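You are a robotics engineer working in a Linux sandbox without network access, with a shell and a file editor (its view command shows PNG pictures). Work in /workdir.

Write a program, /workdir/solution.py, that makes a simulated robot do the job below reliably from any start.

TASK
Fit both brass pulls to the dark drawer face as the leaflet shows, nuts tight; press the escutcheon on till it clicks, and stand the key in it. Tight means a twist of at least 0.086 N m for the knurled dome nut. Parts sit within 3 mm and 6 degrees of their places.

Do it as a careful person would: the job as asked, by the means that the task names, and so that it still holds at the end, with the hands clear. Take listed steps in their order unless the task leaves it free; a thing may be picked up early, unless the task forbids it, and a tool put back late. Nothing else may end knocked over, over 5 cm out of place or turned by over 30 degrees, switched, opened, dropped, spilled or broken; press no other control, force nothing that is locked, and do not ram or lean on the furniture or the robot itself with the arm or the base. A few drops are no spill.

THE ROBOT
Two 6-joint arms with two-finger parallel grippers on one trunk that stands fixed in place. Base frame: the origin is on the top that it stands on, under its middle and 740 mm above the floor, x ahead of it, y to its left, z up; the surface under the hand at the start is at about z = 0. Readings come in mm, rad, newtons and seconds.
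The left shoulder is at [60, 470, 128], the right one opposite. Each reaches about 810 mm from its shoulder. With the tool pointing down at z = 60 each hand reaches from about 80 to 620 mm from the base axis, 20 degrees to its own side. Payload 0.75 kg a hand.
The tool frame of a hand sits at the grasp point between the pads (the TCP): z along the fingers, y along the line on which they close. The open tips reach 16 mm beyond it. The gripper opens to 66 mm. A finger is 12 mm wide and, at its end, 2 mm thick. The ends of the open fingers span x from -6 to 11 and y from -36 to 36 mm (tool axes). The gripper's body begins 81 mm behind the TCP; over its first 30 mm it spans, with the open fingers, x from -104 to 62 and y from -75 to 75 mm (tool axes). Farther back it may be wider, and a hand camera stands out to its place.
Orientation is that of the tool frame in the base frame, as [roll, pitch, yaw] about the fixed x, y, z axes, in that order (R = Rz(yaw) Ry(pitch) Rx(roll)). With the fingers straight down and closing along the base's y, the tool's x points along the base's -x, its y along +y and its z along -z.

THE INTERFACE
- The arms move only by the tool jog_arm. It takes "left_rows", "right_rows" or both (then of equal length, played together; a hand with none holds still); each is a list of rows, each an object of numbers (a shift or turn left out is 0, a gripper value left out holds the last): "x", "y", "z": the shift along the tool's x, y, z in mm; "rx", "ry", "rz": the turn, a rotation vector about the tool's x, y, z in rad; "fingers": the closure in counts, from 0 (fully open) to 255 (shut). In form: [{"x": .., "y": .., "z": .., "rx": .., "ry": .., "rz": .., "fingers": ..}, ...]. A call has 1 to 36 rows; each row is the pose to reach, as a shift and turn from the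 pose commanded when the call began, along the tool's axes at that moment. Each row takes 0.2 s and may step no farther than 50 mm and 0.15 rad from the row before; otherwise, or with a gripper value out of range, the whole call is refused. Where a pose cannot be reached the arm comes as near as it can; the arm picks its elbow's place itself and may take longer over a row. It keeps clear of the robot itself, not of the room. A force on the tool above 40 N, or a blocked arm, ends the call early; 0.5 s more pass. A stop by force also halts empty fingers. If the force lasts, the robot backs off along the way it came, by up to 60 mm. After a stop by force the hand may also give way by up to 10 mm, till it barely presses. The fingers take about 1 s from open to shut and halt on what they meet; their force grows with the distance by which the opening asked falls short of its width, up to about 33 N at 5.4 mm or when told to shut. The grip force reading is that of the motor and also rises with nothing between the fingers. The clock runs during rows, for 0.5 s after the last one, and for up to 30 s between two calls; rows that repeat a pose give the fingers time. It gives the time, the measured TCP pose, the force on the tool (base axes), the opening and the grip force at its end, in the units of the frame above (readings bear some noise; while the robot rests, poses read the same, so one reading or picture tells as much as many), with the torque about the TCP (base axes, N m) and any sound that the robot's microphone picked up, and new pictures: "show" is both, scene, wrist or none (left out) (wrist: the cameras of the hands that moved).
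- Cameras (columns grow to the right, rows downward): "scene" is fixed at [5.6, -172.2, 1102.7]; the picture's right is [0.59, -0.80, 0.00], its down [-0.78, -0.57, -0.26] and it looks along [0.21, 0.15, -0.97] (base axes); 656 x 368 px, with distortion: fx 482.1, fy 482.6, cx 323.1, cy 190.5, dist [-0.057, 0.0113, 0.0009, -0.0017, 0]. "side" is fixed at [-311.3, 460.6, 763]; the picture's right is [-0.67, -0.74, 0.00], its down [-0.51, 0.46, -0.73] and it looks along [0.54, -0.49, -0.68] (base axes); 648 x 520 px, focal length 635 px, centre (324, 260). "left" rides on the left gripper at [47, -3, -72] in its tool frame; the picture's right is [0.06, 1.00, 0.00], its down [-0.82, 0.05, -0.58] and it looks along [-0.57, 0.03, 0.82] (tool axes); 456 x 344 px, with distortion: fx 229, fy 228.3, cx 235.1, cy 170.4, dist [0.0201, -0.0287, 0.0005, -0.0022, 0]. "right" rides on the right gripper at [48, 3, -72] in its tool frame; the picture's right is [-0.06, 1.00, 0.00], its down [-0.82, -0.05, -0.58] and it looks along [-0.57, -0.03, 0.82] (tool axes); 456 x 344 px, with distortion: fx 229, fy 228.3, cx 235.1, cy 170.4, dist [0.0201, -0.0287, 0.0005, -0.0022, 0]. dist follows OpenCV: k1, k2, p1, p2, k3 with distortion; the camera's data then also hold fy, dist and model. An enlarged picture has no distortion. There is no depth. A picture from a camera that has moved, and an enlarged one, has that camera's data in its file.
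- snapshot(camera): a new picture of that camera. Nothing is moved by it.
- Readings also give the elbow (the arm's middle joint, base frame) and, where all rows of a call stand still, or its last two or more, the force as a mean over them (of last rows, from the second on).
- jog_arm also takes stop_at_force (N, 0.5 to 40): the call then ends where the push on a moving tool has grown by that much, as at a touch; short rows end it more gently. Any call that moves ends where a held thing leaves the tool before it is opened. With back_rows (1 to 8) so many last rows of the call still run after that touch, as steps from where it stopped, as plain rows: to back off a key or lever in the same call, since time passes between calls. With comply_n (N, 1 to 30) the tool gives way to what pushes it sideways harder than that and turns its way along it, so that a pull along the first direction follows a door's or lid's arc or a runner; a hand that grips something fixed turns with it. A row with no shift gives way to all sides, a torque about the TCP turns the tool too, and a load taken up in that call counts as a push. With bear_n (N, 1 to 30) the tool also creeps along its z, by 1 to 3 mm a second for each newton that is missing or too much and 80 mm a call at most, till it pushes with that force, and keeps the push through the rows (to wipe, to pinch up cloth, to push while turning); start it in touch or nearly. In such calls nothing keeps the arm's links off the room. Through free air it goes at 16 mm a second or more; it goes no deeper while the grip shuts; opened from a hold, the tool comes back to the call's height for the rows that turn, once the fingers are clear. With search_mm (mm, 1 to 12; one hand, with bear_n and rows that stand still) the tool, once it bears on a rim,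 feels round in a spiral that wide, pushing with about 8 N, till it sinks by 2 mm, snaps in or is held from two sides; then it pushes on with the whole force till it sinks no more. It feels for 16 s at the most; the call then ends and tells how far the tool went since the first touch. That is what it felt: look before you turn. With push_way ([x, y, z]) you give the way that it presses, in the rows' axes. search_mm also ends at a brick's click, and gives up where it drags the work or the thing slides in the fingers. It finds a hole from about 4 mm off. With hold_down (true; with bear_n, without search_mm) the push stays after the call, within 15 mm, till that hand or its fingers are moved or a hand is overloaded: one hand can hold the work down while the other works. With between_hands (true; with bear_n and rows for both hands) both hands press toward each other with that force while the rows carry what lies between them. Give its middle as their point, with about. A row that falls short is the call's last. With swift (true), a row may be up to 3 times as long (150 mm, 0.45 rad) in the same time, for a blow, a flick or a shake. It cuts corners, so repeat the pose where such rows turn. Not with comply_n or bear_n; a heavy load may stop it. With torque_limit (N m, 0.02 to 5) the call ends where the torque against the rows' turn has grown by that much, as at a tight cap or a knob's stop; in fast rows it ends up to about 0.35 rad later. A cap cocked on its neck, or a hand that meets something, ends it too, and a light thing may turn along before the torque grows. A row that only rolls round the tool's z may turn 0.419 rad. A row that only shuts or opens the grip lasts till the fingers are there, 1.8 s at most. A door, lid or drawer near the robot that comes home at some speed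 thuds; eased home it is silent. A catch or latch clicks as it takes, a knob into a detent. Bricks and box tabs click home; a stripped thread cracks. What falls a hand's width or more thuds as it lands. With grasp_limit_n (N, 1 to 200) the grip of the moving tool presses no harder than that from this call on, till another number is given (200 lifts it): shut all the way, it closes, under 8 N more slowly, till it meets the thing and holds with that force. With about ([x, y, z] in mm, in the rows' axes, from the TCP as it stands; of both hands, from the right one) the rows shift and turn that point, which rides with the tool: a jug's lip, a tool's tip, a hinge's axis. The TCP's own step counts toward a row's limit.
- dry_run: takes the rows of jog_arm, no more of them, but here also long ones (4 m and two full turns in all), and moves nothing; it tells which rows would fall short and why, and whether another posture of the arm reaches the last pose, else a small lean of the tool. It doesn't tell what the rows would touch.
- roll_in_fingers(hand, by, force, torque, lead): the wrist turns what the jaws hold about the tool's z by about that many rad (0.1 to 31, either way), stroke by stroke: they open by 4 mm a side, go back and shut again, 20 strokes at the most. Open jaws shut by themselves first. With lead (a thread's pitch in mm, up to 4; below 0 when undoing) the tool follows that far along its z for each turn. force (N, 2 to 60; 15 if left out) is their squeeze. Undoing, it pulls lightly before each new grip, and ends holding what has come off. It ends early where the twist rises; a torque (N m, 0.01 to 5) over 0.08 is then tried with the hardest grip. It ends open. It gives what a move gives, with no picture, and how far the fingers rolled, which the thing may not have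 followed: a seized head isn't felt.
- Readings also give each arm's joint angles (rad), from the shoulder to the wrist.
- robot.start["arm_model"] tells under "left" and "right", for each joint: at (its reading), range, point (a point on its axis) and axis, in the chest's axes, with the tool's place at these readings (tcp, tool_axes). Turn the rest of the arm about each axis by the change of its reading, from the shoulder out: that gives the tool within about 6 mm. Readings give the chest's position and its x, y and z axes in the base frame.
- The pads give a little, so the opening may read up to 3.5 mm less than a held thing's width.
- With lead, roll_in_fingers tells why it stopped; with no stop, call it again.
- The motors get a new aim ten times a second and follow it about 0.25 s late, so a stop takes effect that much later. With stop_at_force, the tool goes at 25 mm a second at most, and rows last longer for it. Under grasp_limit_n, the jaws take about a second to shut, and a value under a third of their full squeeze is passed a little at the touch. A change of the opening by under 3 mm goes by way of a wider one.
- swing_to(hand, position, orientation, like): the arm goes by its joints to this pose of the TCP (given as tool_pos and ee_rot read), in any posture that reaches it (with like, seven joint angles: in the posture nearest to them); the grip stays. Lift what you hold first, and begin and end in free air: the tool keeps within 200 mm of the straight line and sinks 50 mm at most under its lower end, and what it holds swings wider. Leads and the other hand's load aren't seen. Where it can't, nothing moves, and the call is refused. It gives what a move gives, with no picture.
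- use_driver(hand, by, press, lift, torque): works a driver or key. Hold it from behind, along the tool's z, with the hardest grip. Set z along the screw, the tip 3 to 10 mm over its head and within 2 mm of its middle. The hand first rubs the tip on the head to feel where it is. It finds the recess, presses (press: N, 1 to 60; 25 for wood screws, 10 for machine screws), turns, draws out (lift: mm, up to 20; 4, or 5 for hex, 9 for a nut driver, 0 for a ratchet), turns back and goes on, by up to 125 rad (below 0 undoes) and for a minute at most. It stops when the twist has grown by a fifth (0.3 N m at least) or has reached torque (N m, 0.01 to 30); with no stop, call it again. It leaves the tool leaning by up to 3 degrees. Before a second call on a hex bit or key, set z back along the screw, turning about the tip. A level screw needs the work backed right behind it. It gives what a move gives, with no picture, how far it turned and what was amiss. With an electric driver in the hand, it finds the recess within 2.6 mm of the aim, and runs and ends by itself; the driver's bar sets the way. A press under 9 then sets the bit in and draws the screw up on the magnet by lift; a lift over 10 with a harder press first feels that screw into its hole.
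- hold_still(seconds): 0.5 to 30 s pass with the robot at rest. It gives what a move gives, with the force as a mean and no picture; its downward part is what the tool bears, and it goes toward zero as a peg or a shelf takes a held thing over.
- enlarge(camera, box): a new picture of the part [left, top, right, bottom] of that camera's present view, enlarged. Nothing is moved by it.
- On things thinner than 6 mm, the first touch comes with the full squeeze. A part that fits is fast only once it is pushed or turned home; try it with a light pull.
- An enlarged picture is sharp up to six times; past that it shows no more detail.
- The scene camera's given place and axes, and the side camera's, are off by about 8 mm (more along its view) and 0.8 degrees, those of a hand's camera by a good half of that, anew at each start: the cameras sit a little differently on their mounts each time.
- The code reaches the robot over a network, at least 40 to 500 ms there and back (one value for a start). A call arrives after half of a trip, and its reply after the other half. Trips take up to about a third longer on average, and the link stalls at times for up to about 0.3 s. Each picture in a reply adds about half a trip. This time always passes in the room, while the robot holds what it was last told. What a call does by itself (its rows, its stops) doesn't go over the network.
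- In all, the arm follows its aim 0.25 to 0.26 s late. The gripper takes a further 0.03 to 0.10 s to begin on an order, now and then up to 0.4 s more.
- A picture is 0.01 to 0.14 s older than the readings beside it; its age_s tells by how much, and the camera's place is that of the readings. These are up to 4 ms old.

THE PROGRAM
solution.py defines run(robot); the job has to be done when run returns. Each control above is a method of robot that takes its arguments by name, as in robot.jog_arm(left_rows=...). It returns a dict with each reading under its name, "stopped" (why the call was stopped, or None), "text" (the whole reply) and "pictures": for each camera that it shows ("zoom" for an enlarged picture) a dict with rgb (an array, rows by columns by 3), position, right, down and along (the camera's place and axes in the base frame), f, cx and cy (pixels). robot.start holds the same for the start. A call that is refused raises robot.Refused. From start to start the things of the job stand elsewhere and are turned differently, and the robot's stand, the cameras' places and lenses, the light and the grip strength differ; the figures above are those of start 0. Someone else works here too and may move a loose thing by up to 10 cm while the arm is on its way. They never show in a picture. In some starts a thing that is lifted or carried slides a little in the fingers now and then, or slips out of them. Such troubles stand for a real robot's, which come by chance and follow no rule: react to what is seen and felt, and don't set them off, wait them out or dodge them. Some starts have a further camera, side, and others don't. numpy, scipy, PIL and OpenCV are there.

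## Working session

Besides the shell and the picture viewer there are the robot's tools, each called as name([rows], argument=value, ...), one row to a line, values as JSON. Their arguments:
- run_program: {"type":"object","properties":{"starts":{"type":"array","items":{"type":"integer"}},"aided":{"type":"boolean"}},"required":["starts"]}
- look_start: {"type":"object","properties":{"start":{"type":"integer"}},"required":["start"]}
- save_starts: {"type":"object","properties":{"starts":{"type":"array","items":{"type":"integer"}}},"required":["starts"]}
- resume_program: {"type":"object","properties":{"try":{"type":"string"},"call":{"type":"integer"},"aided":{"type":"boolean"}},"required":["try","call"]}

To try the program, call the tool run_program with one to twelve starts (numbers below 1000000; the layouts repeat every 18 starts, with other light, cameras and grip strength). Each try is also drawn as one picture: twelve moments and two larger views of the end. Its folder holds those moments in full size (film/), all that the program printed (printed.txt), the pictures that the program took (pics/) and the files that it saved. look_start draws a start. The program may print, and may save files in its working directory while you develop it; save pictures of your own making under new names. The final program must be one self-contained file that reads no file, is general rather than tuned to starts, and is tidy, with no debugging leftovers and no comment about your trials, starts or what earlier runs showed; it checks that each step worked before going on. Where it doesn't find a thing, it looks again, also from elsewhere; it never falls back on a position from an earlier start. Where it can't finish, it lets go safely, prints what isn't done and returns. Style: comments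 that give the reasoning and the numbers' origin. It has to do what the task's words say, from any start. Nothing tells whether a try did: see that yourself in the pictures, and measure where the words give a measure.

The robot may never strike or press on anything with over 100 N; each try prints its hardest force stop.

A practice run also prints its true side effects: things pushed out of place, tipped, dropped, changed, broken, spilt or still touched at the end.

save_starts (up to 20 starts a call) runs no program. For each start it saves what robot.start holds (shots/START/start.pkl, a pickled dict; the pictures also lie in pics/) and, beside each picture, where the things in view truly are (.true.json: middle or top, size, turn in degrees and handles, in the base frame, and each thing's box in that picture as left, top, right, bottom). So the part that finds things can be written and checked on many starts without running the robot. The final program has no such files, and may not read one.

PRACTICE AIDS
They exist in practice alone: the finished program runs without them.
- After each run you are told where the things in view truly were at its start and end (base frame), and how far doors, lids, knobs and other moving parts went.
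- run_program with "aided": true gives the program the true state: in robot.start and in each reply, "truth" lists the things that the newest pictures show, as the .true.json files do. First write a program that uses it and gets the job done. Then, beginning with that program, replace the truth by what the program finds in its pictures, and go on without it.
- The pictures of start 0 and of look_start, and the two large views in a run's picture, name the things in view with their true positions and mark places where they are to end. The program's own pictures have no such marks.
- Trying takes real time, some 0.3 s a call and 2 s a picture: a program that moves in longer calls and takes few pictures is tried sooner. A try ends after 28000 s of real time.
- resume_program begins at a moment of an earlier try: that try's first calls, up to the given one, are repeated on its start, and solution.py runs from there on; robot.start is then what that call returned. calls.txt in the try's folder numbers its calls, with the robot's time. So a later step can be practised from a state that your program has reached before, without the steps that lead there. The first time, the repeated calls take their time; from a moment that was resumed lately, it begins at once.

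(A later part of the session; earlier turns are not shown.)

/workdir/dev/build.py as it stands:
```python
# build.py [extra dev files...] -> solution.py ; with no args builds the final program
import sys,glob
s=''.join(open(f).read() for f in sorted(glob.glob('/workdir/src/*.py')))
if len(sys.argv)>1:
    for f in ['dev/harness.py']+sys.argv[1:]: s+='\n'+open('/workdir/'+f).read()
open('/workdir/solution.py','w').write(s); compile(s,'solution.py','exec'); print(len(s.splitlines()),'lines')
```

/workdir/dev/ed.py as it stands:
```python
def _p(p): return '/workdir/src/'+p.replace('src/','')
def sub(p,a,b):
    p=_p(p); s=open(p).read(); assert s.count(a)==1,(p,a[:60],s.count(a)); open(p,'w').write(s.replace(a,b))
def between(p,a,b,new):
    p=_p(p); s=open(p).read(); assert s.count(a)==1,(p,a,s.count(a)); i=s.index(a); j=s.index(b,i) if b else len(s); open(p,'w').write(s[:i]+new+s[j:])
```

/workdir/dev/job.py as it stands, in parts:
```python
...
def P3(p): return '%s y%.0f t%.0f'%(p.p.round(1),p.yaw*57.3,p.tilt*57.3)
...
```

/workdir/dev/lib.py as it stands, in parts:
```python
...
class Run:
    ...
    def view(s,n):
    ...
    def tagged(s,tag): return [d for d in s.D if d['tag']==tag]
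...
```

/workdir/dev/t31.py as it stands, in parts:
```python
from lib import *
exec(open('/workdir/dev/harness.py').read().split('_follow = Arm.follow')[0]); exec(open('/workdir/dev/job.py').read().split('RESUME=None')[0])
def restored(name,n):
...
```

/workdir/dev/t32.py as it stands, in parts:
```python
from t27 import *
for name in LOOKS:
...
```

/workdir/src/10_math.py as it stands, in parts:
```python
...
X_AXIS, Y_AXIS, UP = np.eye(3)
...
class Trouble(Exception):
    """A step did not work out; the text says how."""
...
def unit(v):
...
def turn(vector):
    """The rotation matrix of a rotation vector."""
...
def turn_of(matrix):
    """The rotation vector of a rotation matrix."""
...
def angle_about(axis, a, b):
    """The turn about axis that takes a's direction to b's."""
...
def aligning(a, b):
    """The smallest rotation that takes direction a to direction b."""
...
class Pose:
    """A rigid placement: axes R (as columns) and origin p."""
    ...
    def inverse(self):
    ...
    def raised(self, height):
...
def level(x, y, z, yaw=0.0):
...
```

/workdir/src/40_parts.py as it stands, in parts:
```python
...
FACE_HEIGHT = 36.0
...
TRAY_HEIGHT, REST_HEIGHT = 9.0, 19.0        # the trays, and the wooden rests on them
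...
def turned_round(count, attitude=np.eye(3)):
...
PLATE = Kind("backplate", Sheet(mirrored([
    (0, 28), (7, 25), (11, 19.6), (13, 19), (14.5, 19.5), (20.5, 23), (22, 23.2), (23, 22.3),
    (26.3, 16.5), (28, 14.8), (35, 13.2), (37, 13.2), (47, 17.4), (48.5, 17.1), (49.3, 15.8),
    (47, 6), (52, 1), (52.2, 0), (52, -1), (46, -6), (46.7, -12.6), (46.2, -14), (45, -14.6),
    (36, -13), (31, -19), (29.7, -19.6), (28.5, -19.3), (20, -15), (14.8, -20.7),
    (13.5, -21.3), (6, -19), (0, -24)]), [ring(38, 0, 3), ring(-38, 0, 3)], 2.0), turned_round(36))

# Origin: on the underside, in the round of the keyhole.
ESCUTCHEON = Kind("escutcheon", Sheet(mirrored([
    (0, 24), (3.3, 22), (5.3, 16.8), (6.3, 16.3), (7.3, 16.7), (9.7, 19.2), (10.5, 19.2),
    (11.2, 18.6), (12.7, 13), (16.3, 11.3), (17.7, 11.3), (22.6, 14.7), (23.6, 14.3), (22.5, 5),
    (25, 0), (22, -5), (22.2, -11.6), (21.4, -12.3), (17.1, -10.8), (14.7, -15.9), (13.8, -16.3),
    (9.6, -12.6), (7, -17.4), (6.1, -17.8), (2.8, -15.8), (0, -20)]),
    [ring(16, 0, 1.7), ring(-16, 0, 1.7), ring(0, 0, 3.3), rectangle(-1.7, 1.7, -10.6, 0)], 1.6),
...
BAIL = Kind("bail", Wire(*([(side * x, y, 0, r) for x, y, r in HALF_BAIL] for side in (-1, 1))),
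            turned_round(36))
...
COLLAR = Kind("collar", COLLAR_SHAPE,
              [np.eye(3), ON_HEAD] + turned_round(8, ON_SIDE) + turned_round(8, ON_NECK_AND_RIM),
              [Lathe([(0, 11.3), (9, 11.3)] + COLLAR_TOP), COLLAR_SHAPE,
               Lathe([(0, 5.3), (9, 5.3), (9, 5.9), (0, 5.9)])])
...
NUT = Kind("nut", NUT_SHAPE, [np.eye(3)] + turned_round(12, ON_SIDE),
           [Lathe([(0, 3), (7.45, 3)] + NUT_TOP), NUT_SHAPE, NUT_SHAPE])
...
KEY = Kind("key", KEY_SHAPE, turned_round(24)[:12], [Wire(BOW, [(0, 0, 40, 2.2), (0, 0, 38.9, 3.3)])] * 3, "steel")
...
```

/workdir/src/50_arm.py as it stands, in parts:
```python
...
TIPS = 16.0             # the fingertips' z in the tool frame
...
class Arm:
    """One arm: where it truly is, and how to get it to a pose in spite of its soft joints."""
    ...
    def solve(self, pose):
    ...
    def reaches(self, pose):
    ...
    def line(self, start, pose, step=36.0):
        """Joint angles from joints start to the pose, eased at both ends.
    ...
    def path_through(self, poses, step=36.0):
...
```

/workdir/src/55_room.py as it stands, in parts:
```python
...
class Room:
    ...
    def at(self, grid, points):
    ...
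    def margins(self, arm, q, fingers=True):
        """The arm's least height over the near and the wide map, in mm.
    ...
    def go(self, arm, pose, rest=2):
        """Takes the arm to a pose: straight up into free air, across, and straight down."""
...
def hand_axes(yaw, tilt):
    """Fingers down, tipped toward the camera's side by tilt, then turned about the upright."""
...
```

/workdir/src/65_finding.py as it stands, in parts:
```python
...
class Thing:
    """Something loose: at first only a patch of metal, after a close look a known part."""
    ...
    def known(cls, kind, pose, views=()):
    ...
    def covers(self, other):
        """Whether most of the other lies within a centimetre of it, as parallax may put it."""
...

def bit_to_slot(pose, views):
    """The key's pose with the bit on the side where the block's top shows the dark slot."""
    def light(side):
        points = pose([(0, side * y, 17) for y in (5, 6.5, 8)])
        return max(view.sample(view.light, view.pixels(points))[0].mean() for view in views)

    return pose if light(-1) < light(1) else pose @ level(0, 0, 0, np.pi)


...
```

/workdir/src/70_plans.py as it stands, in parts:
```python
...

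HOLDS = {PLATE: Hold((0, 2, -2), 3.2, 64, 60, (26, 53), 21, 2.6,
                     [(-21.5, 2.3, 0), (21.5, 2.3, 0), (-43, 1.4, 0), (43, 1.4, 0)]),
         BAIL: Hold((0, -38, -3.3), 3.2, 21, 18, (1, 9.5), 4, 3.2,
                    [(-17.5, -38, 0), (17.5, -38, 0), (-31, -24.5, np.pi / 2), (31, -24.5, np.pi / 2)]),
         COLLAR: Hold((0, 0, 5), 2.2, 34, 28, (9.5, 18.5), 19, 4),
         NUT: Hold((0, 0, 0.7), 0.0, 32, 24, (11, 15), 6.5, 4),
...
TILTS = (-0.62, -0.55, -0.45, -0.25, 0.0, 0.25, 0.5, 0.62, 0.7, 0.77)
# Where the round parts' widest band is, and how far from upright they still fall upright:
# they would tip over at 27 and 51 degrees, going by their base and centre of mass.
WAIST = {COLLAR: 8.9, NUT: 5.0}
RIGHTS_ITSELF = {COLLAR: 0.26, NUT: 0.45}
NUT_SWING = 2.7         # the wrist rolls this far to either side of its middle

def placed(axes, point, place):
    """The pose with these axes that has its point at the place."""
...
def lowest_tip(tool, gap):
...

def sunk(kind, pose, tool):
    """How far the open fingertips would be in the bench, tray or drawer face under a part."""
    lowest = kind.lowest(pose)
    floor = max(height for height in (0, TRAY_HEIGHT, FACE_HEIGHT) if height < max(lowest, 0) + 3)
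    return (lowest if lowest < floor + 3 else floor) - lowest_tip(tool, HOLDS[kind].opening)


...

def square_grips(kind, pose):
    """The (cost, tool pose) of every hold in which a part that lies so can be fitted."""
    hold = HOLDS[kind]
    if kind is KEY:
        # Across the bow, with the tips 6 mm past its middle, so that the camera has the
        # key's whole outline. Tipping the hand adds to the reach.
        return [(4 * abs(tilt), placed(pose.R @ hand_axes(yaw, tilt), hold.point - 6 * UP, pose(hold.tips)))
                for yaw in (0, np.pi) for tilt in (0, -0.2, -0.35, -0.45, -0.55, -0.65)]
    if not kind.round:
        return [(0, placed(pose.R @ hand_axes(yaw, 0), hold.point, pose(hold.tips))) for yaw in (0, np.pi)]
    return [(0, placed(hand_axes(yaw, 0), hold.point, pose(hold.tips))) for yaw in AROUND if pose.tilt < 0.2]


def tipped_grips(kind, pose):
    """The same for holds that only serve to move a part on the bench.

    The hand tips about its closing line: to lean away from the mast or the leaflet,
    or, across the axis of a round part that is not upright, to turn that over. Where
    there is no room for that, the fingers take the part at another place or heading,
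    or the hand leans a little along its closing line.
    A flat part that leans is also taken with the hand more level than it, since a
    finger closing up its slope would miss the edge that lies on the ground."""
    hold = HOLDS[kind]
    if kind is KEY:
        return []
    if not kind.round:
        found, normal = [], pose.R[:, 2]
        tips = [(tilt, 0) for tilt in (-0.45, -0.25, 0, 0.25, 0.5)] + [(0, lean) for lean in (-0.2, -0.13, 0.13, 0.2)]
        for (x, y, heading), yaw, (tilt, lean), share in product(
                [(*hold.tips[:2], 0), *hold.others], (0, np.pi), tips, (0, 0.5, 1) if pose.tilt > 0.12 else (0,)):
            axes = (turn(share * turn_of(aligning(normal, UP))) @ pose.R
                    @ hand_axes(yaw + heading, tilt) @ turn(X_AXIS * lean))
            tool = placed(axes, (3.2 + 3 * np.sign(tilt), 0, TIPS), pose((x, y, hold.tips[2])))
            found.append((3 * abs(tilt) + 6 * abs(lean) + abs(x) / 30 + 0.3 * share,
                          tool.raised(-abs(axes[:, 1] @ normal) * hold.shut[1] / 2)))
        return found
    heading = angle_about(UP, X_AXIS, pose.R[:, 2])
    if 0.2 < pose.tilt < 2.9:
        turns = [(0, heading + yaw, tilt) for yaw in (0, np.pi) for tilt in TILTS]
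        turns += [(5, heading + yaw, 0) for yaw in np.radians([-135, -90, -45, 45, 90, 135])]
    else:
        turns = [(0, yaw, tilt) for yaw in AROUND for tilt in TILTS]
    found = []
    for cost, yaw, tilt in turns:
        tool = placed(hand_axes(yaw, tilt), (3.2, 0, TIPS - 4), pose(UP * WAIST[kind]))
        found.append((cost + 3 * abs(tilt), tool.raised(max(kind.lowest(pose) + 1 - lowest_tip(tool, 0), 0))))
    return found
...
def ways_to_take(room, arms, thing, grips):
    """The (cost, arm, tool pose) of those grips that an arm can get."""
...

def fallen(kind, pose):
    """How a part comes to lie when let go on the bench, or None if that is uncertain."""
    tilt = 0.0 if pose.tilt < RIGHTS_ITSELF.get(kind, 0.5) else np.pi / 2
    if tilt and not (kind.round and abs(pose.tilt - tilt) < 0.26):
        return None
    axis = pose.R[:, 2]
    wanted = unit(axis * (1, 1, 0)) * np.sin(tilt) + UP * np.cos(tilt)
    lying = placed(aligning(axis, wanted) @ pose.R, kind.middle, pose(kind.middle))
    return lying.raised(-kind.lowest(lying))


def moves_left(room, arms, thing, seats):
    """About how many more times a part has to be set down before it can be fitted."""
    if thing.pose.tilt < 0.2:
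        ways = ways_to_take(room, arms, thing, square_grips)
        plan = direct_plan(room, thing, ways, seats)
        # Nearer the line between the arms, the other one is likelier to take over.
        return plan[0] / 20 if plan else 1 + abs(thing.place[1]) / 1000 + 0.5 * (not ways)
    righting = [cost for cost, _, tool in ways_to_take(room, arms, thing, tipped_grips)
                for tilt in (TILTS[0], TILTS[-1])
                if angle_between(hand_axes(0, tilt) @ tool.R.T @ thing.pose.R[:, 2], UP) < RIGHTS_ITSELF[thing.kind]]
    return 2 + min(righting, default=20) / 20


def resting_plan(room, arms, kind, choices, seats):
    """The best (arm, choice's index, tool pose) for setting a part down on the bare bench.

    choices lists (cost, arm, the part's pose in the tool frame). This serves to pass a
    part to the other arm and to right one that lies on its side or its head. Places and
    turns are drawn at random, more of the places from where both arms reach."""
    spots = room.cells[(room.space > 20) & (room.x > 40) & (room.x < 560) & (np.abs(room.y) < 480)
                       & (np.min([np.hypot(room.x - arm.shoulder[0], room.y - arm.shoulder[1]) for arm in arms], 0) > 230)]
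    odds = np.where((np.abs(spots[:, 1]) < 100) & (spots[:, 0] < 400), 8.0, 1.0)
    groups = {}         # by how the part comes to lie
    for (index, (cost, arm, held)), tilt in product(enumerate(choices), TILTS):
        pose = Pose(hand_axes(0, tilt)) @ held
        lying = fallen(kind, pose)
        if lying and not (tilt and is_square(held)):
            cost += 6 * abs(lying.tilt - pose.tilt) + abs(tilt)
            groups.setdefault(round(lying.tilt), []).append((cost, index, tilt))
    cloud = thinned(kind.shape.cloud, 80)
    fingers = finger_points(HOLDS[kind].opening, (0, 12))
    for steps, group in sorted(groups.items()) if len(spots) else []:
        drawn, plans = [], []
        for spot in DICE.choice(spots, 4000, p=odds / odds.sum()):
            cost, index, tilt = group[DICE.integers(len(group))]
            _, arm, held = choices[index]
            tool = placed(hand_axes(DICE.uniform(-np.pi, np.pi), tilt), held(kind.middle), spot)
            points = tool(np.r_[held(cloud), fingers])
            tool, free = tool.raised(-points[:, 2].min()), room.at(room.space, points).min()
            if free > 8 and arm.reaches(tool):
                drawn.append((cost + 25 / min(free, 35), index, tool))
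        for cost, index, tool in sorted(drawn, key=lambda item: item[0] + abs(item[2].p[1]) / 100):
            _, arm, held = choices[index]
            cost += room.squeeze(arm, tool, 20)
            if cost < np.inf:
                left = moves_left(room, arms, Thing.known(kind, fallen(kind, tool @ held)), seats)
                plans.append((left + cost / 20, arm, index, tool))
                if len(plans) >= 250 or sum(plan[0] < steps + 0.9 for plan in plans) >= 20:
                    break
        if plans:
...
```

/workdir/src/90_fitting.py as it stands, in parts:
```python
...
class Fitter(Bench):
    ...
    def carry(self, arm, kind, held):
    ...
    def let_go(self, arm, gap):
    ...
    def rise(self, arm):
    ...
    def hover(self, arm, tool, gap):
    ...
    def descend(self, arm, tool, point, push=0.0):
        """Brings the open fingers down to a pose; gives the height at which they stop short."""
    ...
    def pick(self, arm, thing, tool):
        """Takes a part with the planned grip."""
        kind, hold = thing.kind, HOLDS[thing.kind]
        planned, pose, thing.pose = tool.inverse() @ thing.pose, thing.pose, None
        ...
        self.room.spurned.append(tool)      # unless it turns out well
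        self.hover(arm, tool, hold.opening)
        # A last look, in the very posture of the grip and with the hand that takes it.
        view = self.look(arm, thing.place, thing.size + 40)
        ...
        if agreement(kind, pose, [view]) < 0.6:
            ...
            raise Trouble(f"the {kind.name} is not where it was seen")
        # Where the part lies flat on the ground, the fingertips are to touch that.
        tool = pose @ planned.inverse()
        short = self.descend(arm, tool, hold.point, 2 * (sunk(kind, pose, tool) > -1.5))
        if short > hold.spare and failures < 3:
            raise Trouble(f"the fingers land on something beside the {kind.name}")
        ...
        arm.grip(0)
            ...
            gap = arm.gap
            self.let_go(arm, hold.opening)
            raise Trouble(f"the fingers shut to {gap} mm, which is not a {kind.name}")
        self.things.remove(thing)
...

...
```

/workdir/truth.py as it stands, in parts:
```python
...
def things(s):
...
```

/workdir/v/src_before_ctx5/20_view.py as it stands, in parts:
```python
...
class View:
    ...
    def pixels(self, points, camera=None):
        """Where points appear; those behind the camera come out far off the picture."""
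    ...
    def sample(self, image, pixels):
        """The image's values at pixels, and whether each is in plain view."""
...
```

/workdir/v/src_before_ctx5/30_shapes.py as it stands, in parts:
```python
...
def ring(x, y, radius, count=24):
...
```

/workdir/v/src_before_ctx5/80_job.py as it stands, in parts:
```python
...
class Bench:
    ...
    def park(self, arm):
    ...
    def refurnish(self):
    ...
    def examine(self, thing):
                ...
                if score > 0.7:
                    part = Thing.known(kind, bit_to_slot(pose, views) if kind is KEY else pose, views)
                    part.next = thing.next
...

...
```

```bash
cd /workdir && cat > /tmp/e1.py <<'E'
import sys; sys.path.insert(0,'/workdir/dev')
from ed import *
sub('40_parts.py',"""[ring(38, 0, 3), ring(-38, 0, 3)], 2.0), turned_round(36))
""","""[ring(38, 0, 3), ring(-38, 0, 3)], 2.0), turned_round(36))
LUGS = [(x, y, 4.0) for x in (-29.5, 29.5) for y in (-4.2, 4.2)]
OVER = Pose(turn(Y_AXIS * np.pi), (0, 0, 2.0))      # a plate turned over has the same outline
""")
sub('65_finding.py',"""def bit_to_slot(pose, views):
    \"\"\"The key's pose with the bit on the side where the block's top shows the dark slot.\"\"\"
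    def light(side):
        points = pose([(0, side * y, 17) for y in (5, 6.5, 8)])
        return max(view.sample(view.light, view.pixels(points))[0].mean() for view in views)

    return pose if light(-1) < light(1) else pose @ level(0, 0, 0, np.pi)
""","""def shows_lugs(pose, views):
    \"\"\"Whether a plate lies face up. Along its length the light changes abruptly at the
    lugs, by about a fifth; on the plain back it changes by under a twentieth.\"\"\"
    patch = np.moveaxis(np.mgrid[-3.5:4:0.5, -2:2.5:0.5, 0:1], 0, -1)
    shown = [view.sample(view.light, view.pixels(pose(patch + lug))) for view, lug in product(views, LUGS)]
    changes = [np.abs(light[4:] - 2 * light[2:-2] + light[:-4]).mean() / light.mean()
               for light, plain in shown if plain.all()]
    return not changes or np.median(changes) > 0.08


def oriented(kind, pose, views):
    \"\"\"Settles what the outline leaves open: a plate's face, and the side of the key's bit.\"\"\"
    def light(side):        # on the block's top, where the slot for the bit shows dark
        points = pose([(0, side * y, 17) for y in (5, 6.5, 8)])
        return max(view.sample(view.light, view.pixels(points))[0].mean() for view in views)

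    if kind is KEY and light(1) < light(-1):
        return pose @ level(0, 0, 0, np.pi)
    return pose @ OVER if kind is PLATE and not shows_lugs(pose, views) else pose
""")
sub('80_job.py',"bit_to_slot(pose, views) if kind is KEY else pose, views)","oriented(kind, pose, views), views)")
sub('70_plans.py',"64, 60, (26, 53), 21","64, 60, (23, 53), 21")
sub('70_plans.py',"""# Where the round parts' widest band is, and how far from upright they still fall upright:
# they would tip over at 27 and 51 degrees, going by their base and centre of mass.
WAIST = {COLLAR: 8.9, NUT: 5.0}
RIGHTS_ITSELF = {COLLAR: 0.26, NUT: 0.45}
""","""# With a plate that hangs from it by one end, the hand is high enough to tip much farther.
OVERTURNING = (1.2, 1.35)
# Where the round parts' widest band is, and how far from upright parts still fall upright:
# collar and nut would tip over at 27 and 51 degrees, going by their base and centre of mass.
WAIST = {COLLAR: 8.9, NUT: 5.0}
RIGHTS_ITSELF = {COLLAR: 0.26, NUT: 0.45, PLATE: 1.25, BAIL: 0.5, ESCUTCHEON: 0.5}
""")
between('70_plans.py',"def sunk(kind, pose, tool):","def square_grips","""def between_pads(kind, held):
    \"\"\"y and z of what lies between the pads, of a part that has this pose in the tool frame.\"\"\"
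    x, y, z = held(kind.shape.cloud).T
    between = (np.abs(x - 3.2) < 6) & (np.abs(y) < HOLDS[kind].opening / 2)
    return y[between], z[between]


def opening_for(kind, held):
    \"\"\"The gap for taking a part so. A plate is narrower toward its ends.\"\"\"
    needed = 2 * np.abs(between_pads(kind, held)[0]).max(initial=0) + 13
    return min(HOLDS[kind].opening, needed if kind is PLATE else np.inf)


def bite(kind, held):
    \"\"\"How far both pads reach down past the places where they meet the part.\"\"\"
    y, z = between_pads(kind, held)
    return TIPS - max(z[y > y.max() - 0.3].min(), z[y < y.min() + 0.3].min()) if len(y) else 0.0


def sunk(kind, pose, tool):
    \"\"\"How far the open fingertips would be in the bench, tray or drawer face under a part.\"\"\"
    lowest = kind.lowest(pose)
    floor = max(height for height in (0, TRAY_HEIGHT, FACE_HEIGHT) if height < max(lowest, 0) + 3)
    return (lowest if lowest < floor + 3 else floor) - lowest_tip(tool, opening_for(kind, tool.inverse() @ pose))


""")
sub('70_plans.py',"""    if not kind.round:
        return [(0, placed(pose.R @ hand_axes(yaw, 0), hold.point, pose(hold.tips))) for yaw in (0, np.pi)]
""","""    if not kind.round:
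        return [(0, placed(pose.R @ hand_axes(yaw, 0), hold.point, pose(hold.tips)))
                for yaw in (0, np.pi) if pose.tilt < 1]
""")
between('70_plans.py',"def tipped_grips","    heading = angle_about(UP, X_AXIS, pose.R[:, 2])",'''def tipped_grips(kind, pose):
    """The same for holds that only serve to move a part on the bench.

    The hand tips about its closing line: to lean away from the mast or the leaflet,
    or to turn over a part that is not upright. Where there is no room for that, the
    fingers take the part at another place or heading, or the hand leans a little
    along its closing line."""
    hold = HOLDS[kind]
    if kind is KEY:
        return []
    if not kind.round:
        found, pose = [], pose @ OVER if pose.tilt > 2 else pose
        tips = [(tilt, 0) for tilt in TILTS[:7]] + [(0, lean) for lean in (-0.2, -0.13, 0.13, 0.2)]
        # A part that leans is taken with the hand more level than it, so that the upper
        # finger is sure to reach it. A sheet's lower edge is then squeezed toward the
        # fingertip, so for sheets it is by 3 degrees only.
        shares = [0] if pose.tilt < 0.12 else [0, 0.5, 1] if kind is BAIL else [0.05 / pose.tilt]
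        for (x, y, heading), yaw, (tilt, lean), share in product(
                [(*hold.tips[:2], 0), *hold.others], (0, np.pi), tips, shares):
            axes = (turn(share * turn_of(aligning(pose.R[:, 2], UP))) @ pose.R
                    @ hand_axes(yaw + heading, tilt) @ turn(X_AXIS * lean))
            tool = placed(axes, (3.2 + 3 * np.sign(tilt), 0, TIPS), pose((x, y, hold.tips[2])))
            found.append((3 * abs(tilt) + 6 * abs(lean) + (x / 25) ** 2 + 0.3 * share,
                          tool.raised(-abs(axes[:, 1] @ pose.R[:, 2]) * hold.shut[1] / 2)))
        return found
''')
between('70_plans.py',"def fallen(kind, pose):","def moves_left",'''def fallen(kind, pose):
    """How a part comes to lie when let go on the bench, or None if that is uncertain."""
    tilt = 0.0 if pose.tilt < RIGHTS_ITSELF[kind] else np.pi / 2 if kind.round else np.pi
    if tilt and abs(pose.tilt - tilt) > 0.26:
        return None
    axis = pose.R[:, 2]
    wanted = unit(axis * (1, 1, 0)) * np.sin(tilt) + UP * np.cos(tilt)
    points = pose(kind.shape.cloud)
    edge = points[points[:, 2].argmin()]        # that it tips about
    lying = placed(aligning(axis, wanted) @ pose.R, pose.inverse()(edge), edge)
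    return lying.raised(-kind.lowest(lying))


''')
sub('70_plans.py',"""                for tilt in (TILTS[0], TILTS[-1])
""","""                for tilt in (TILTS[0], setting_tilts(thing.kind)[-1])
""")
sub('70_plans.py',"def moves_left(","""def setting_tilts(kind):
    return TILTS + OVERTURNING * (kind is PLATE)


def moves_left(""")
between('70_plans.py',"    spots = room.cells[(room.space > 20)","    odds =","""    roomy = np.min([np.hypot(room.x - arm.shoulder[0], room.y - arm.shoulder[1]) for arm in arms], axis=0) > 230
    spots = room.cells[roomy & (room.space > 20) & (room.x > 90) & (room.x < 560) & (np.abs(room.y) < 480)]
""")
sub('70_plans.py',"product(enumerate(choices), TILTS):","product(enumerate(choices), setting_tilts(kind)):")
sub('70_plans.py',"""            tool, free = tool.raised(-points[:, 2].min()), room.at(room.space, points).min()
            if free > 8 and arm.reaches(tool):
                drawn.append((cost + 25 / min(free, 35), index, tool))
""","""            tool, free = tool.raised(-points[:, 2].min()), room.at(room.space, points).min()
            if free > 8 and arm.reaches(tool) and room.at(room.space, fallen(kind, tool @ held)(cloud)).min() > 8:
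                drawn.append((cost + 25 / min(free, 35), index, tool))
""")
sub('90_fitting.py',"""        self.hover(arm, tool, hold.opening)
""","""        opening = opening_for(kind, planned)
        self.hover(arm, tool, opening)
""")
sub('90_fitting.py',"""        # Where the part lies flat on the ground, the fingertips are to touch that.
        tool = pose @ planned.inverse()
        short = self.descend(arm, tool, hold.point, 2 * (sunk(kind, pose, tool) > -1.5))
""","""        # Where the part lies on the ground, the fingertips are to press on that: enough to
        # stay on it, if the hand leans and its lower finger rises in closing its 6.5 mm.
        tool = pose @ planned.inverse()
        push = (2 + 6.5 * abs(tool.R[2, 1])) * (sunk(kind, pose, tool) > -1.5)
        short = self.descend(arm, tool, hold.point, push)
""")
sub('90_fitting.py',"""            self.let_go(arm, hold.opening)
            raise Trouble(f"the fingers shut""","""            self.let_go(arm, opening)
            raise Trouble(f"the fingers shut""")
E
python /tmp/e1.py && cd dev && sed -i 's#^from t27#import os; os.chdir("/workdir")\nfrom t27#' t32.py && cd .. && python dev/t32.py
```

```text
start16 bac t0 low19 sq 2  | 3.3 l t0 b4.0 at [ 0.  2. -2.] | 3.3 l t0 b4.0 at [-0.  2. -2.]
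start16 bac t23 low8 TIP 28  | 1.0 l t20 b2.1 at [22.  2. -1.] | 1.1 l t20 b2.1 at [22.  2. -1.]
start16 bai t9 low9 sq 1  | 1.4 l t9 b3.3 at [ -0. -38.  -3.]
start16 bai t3 low1 sq 2  | 4.2 l t3 b3.3 at [ -0. -38.  -3.] | 4.2 l t3 b3.3 at [ -0. -38.  -3.]
_start2 bac t2 low18 sq 2  | 3.2 l t2 b4.0 at [-0.  2. -2.] | 3.3 l t2 b4.0 at [ 0.  2. -2.]
_start2 bai t3 low10 sq 2  | 3.3 l t3 b3.3 at [ -0. -38.  -3.] | 3.3 l t3 b3.3 at [  0. -38.  -3.]
_start3 bac t21 low9 TIP 40  | 1.1 l t18 b1.6 at [22.  2. -1.] | 1.1 l t18 b1.6 at [22.  2. -1.]
_start3 bai t16 low1 TIP 196  | 0.8 l t8 b1.7 at [ -0. -38.  -2.] | 0.8 l t8 b1.7 at [ -0. -38.  -2.]
_start3 esc t22 low9 sq 2  | 0.2 r t22 b2.8 at [-0.  1. -1.] | 0.3 r t22 b2.8 at [-0.  1. -1.]
_start4 bai t3 low1 sq 1  | 3.2 l t3 b3.3 at [ -0. -38.  -3.]
_start4 bai t26 low1 sq 1  | 3.5 l t26 b3.3 at [ -0. -38.  -3.]
_start4 bai t23 low7 sq 1  | 4.2 l t23 b3.3 at [  0. -38.  -3.]
_start9 bac t0 low19 sq 2  | 3.3 l t0 b4.0 at [ 0.  2. -2.] | 3.3 l t0 b4.0 at [-0.  2. -2.]
_start9 bai t24 low2 sq 2  | 4.2 l t24 b3.3 at [  0. -38.  -3.] | 4.4 l t24 b3.3 at [ -0. -38.  -3.]
start12 bac t23 low9 TIP 37  | 1.1 l t20 b1.7 at [22.  2. -1.] | 1.1 l t20 b1.7 at [22.  2. -1.]
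start12 bai t14 low6 sq 1  | 5.2 l t14 b3.3 at [ -0. -38.  -3.]
start12 bai t15 low5 sq 1  | 4.4 l t15 b3.3 at [  0. -38.  -3.]
start13 bai t3 low1 TIP 32  | 3.0 l t17 b1.4 at [ 31. -22.  -2.] | 3.7 l t3 b3.3 at [ 17. -38.  -3.]
start13 bac t23 low8 TIP 20  | 1.8 l t13 b2.1 at [21.  3. -4.] | 1.8 l t13 b1.7 at [-22.   3.  -3.]
start13 bac t18 low8 TIP 41  | 1.1 l t15 b1.8 at [-22.   2.  -1.] | 1.2 l t15 b1.8 at [-22.   2.  -1.]
start15 esc t15 low9 TIP 15  | 0.3 r t12 b2.8 at [-0.  0. -1.] | 0.4 r t12 b2.8 at [-0.  0. -1.]
```

```bash
cd /workdir && python - <<'E'
import sys; sys.path.insert(0,'/workdir/dev')
from ed import *
sub('70_plans.py',"""            found.append((3 * abs(tilt) + 6 * abs(lean) + (x / 25) ** 2 + 0.3 * share,
""","""            found.append((3 * abs(tilt) + (6 + 60 * pose.tilt) * abs(lean) + (x / 25) ** 2 + 0.3 * share,
""")
E
grep -n CHECK runs/022_start13/log.txt | head -12; cat > dev/t35.py <<'E'
from t31 import *
import time
for name,c,n in (('022_start13',244,261),('022_start16',418,424),('022_start16',452,530)):
    r,b=restored(name,c); d=[d for d in r.tagged('fit') if d['n']==n][-1]; V=[r.view(k) for k in d['views']]
    pose=oriented(PLATE,Pose(d['R'],d['p']),V); th=Thing.known(PLATE,pose,V)
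    b.things=[t for t in b.things if not th.covers(t)]+[th]; b.refurnish(); t0=time.time()
    print(name,P3(pose),len(ways_to_take(b.room,b.arms,th,square_grips)))
    ways=ways_to_take(b.room,b.arms,th,tipped_grips); print(len(ways))
    a,i,place=resting_plan(b.room,b.arms,PLATE,[(c,a,t.inverse()@th.pose) for c,a,t in ways],b.seats[PLATE])
    tool=ways[i][2]; h=tool.inverse()@pose
    print(a.name,'pick t%.0f'%(180-tool.tilt*57.3),'at',h.inverse()((3.2,0,16)).round(),'bite %.1f'%bite(PLATE,h),a.solve(tool),'\n put',P3(place@h),'tool',place.p.round(),'t%.0f'%(180-place.tilt*57.3),a.solve(place),b.room.margins(a,a.solve(place),False),'falls',P3(fallen(PLATE,place@h)),'%.0fs'%(time.time()-t0))
    def tele(s,*poses,**k):
        path=s.path_through(poses); print('  path',len(path),'min margin %.0f'%min(b.room.margins(s,q)[0] for q in path[2:-3]),'q4 %.2f..%.2f'%(min(q[4] for q in path),max(q[4] for q in path)),'jump %.2f'%np.abs(np.diff(path,axis=0)).max()); s.q=path[-1]
    Arm.move=tele; a.q=a.solve(tool.raised(20)); b.things.remove(th); b.refurnish(); b.carry(a,PLATE,h); b.room.go(a,place.raised(16)); a.load=np.zeros((0,3)); a.q=a.solve(place); b.rise(a); b.park(a)
E
python dev/t35.py
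```

```text
6:[109 200] CHECK backplate
26:[136 257] CHECK free_hands
27:[140 263] CHECK backplate
47:[210 381] CHECK free_hands
48:[213 385] CHECK backplate
60:[230 412] CHECK mount
71:[244 432] CHECK backplate
85:[270 487] CHECK mount
96:[283 509] CHECK free_hands
97:[285 511] CHECK backplate
116:[359 633] CHECK mount
127:[372 653] CHECK free_hands
022_start13 [115.8  66.2   6.3] y-1 t179 0
53
right pick t32 at [46.  1.  3.] bite 2.5 [ 1.19  0.95  0.85  0.52  1.6  -2.06] 
 put [153.  -84.   49.2] y-141 t71 tool [ 132. -103.   94.] t77 [ 1.9   0.23  2.45 -1.76  1.27 -0.55] [10.009170940795528, 10.009170940795528] falls [ 125.5 -106.2    0. ] y-141 t0 5s
  path 37 min margin 21 q4 1.22..2.06 jump 0.11Traceback (most recent call last):
  File "/workdir/dev/t35.py", line 14, in <module>
    Arm.move=tele; a.q=a.solve(tool.raised(20)); b.things.remove(th); b.refurnish(); b.carry(a,PLATE,h); b.room.go(a,place.raised(16)); a.load=np.zeros((0,3)); a.q=a.solve(place); b.rise(a); b.park(a)
                                                                                                                                                                                    ~~~~~~^^^
  File "/workdir/src/90_fitting.py", line 42, in rise
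    self.room.go(arm, self.room.perch(arm, arm.tool.raised(30)))
    ~~~~~~~~~~~~^^^^^^^^^^^^^^^^^^^^^^^^^^^^^^^^^^^^^^^^^^^^^^^^
  File "/workdir/src/55_room.py", line 196, in go
    arm.move(*(poses or [pose]), rest=rest)
    ~~~~~~~~^^^^^^^^^^^^^^^^^^^^^^^^^^^^^^^
  File "/workdir/dev/t35.py", line 13, in tele
    path=s.path_through(poses); print('  path',len(path),'min margin %.0f'%min(b.room.margins(s,q)[0] for q in path[2:-3]),'q4 %.2f..%.2f'%(min(q[4] for q in path),max(q[4] for q in path)),'jump %.2f'%np.abs(np.diff(path,axis=0)).max()); s.q=path[-1]
                                                                           ~~~^^^^^^^^^^^^^^^^^^^^^^^^^^^^^^^^^^^^^^^^^^^^
ValueError: min() iterable argument is empty
```

```bash
cd /workdir && python - <<'E'
import sys; sys.path.insert(0,'/workdir/dev')
from ed import *
sub('70_plans.py',"OVERTURNING = (1.2, 1.35)","OVERTURNING = (1.35, 1.5)")
sub('70_plans.py',"PLATE: 1.25,","PLATE: 1.2,")
E
sed -i 's/for q in path\[2:-3\])/for q in path[len(path)\/\/3:])/' dev/t35.py; python dev/t35.py; cat dev/resume.py
```

```text
022_start13 [115.8  66.2   6.3] y-1 t179 0
53
left pick t36 at [45.  1.  3.] bite 2.2 [-1.07  0.59  1.56 -0.56  1.36  2.32] 
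 put [190.1 189.7  47.9] y152 t67 tool [162. 203.  91.] t77 [-1.94  0.12  2.7   1.61  1.32  0.33] [7.568938951613887, 7.568938951613887] falls [161.9 204.6   0. ] y152 t0 4s
  path 38 min margin 16 q4 1.32..1.86 jump 0.10
  path 2 min margin 20 q4 1.32..1.32 jump 0.10
  path 28 min margin 87 q4 1.33..1.78 jump 0.08
022_start16 [355.1 488.2  14.7] y-97 t178 0
10
left pick t2 at [0. 2. 2.] bite 1.7 [ 0.01  0.05  2.23  0.07  0.84 -1.45] 
 put [122.6 142.    2. ] y-4 t180 tool [119. 140.  16.] t-0 [-1.43  0.18  2.1   0.05  0.8   1.76] [61.30585489636289, 61.30585489636289] falls [122.6 142.    2. ] y-4 t180 8s
  path 46 min margin 16 q4 0.85..1.18 jump 0.09
  path 2 min margin 24 q4 0.88..0.90 jump 0.02
  path 25 min margin 42 q4 0.92..1.71 jump 0.08
022_start16 [267.6   0.1  42.3] y91 t179 0
100
right pick t36 at [-45.   1.   3.] bite 1.9 [ 0.97  0.23  2.02  0.79  0.46 -1.28] 
 put [147.6 -84.7  47.1] y26 t67 tool [119. -97.  90.] t77 [ 1.97  0.34  2.26 -1.49  1.35 -0.59] [6.629730477116155, -19.380243723142016] falls [119.  -98.9   0. ] y26 t0 4s
  path 35 min margin 17 q4 0.57..1.46 jump 0.10
  path 4 min margin 43 q4 1.35..1.37 jump 0.08
  path 31 min margin 139 q4 1.37..1.78 jump 0.08
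# resume.py TRY CALL [extra dev files]: builds solution.py to go on from that checkpoint
import sys,base64,subprocess; sys.path.insert(0,'dev')
from lib import stream
D=stream('runs/%s/data.pkl'%sys.argv[1]); c=[d for d in D if d['tag']=='check' and d['n']==int(sys.argv[2])][-1]; r=[d for d in D if d['tag']=='room'][-1]
open('dev/_state.py','w').write('RESUME=%r\n'%([base64.b64encode(x['blob']).decode() for x in(c,r)],)); print(c['what'])
subprocess.run(['python','dev/build.py','dev/job.py','dev/_state.py']+sys.argv[3:])
```

```bash
cd /workdir && python dev/resume.py 022_start13 244
```

```text
2490 lines
backplate
```

resume_program(try="022_start13", call=244)

```text
start 13: the program ran to its end; ended at 700 s after 194 calls; force stops 0; side effects: none; picture: runs/023_start13/film.png
truly, at the start (base frame, mm): brass backplate middle [286.0, 371.0, 21.0], turned -92.0 degrees; brass bail middle [370.0, 244.0, 12.0], turned 131.0 degrees; brass backplate middle [379.0, 371.0, 19.0], turned -89.0 degrees; brass bail middle [198.0, 389.0, 3.0], turned -90.0 degrees; brass pivot collar middle [427.0, -16.0, 6.0], turned -89.0 degrees; brass pivot collar middle [432.0, -64.0, 6.0], turned 130.0 degrees; brass pivot collar middle [212.0, -221.0, 8.0], turned 90.0 degrees; brass pivot collar middle [137.0, -180.0, 6.0], turned 55.0 degrees; steel drawer key middle [363.0, -356.0, 41.0], turned -90.0 degrees; knurled dome nut middle [189.0, -280.0, 7.0], turned -83.0 degrees; knurled dome nut middle [274.0, -380.0, 16.0], turned 0.0 degrees; knurled dome nut middle [101.0, -334.0, 7.0], turned -173.0 degrees; knurled dome nut middle [228.0, -37.0, 7.0], turned 68.0 degrees; brass escutcheon middle [304.0, -319.0, 10.0], turned -82.0 degrees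; brasses leaflet middle [583.0, -89.0, 133.0], turned -85.0 degrees
truly, at the end (base frame, mm): brass backplate middle [321.0, 105.0, 39.0], turned -90.0 degrees; brass bail middle [300.0, 104.0, 40.0], turned -90.0 degrees; brass backplate middle [321.0, -105.0, 39.0], turned -90.0 degrees; brass bail middle [299.0, -106.0, 40.0], turned -90.0 degrees; brass pivot collar middle [427.0, -16.0, 6.0], turned -89.0 degrees; brass pivot collar middle [432.0, -64.0, 6.0], turned 130.0 degrees; brass pivot collar middle [212.0, -221.0, 8.0], turned 90.0 degrees; brass pivot collar middle [137.0, -180.0, 6.0], turned 55.0 degrees; steel drawer key middle [363.0, -356.0, 41.0], turned -90.0 degrees; knurled dome nut middle [189.0, -280.0, 7.0], turned -83.0 degrees; knurled dome nut middle [274.0, -380.0, 16.0], turned 0.0 degrees; knurled dome nut middle [101.0, -334.0, 7.0], turned -173.0 degrees; knurled dome nut middle [228.0, -37.0, 7.0], turned 68.0 degrees; brass escutcheon middle [304.0, -319.0, 10.0], turned -82.0 degrees; work gloves middle [598.0, 449.0, 13.0], turned -70.0 degrees; magnifying glass middle [630.0, -460.0, 9.0], turned -115.0 degrees
Trying again, as the fingers land on something beside the bail.
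```

```bash
cd /workdir; grep -E "TROUBLE|DONE|PICK|PUT|identify|held|lower" runs/023_start13/log.txt | cut -c1-150; python dev/build.py dev/job.py
```

```text
[6 438]  identify ['bac', 'bai', 'esc'] [ 317. -313.   10.] -> 0.94 escutcheon [ 314.7 -313.     9.6] y-81 t1
[12 450]  identify ['bac', 'bai', 'esc'] [367. 256.  10.] -> 0.93 bail [357.  237.9  11.7] y132 t3
[19 466]  identify ['bac', 'bai', 'esc'] [167.  42.  10.] -> 0.98 backplate [174.2  43.9  -0. ] y171 t1
[19 466]  PICK backplate right [174.2  43.9  -0. ] y171 t1 tool t1 q5 1.4
[26 484]    lower left 0.5
[28 488]   held [ 2.8  2.  16.7] y0 t180 gap 49.1 28.0
[40 513]    lower left -0.2
[46 520] DONE backplate t=520
[75 520]  PICK bail left [216.4 394.    3.1] y-89 t3 tool t17 q5 -0.4
[84 545]    lower left 3.4
[84 545] TROUBLE the fingers land on something beside the bail
[93 556]  identify ['bac', 'bai', 'esc'] [200. 393.  10.] -> 0.96 bail [215.7 393.7   2.1] y-89 t4
[123 556]  PICK bail left [215.7 393.7   2.1] y-89 t4 tool t4 q5 -0.6
[134 586]    lower left -0.6
[136 589]   held [-20.2  31.   12.3] y-90 t180 gap 6.5 28.3
[136 589]  PUT bail left [205.1  -6.3   4.4] y-127 t0 tool t-0
[139 598]    lower left -0.3
[142 602]  PICK bail right [205.8  -5.8   4. ] y-127 t0 tool t-0 q5 0.3
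[150 619]    lower left -0.5
[152 622]   held [  2.9 -38.   12.2] y-0 t180 gap 7.0 27.9
[160 638]    lower left -0.2
[166 646] DONE bail t=646
[166 646]  PICK bail left [357.  237.9  11.7] y132 t3 tool t3 q5 0.2
[175 662]    lower left -0.8
[177 665]   held [  4.2 -38.   11.8] y0 t180 gap 6.5 27.7
[185 684]    lower left -0.4
[191 691] DONE bail t=691
2488 lines
```

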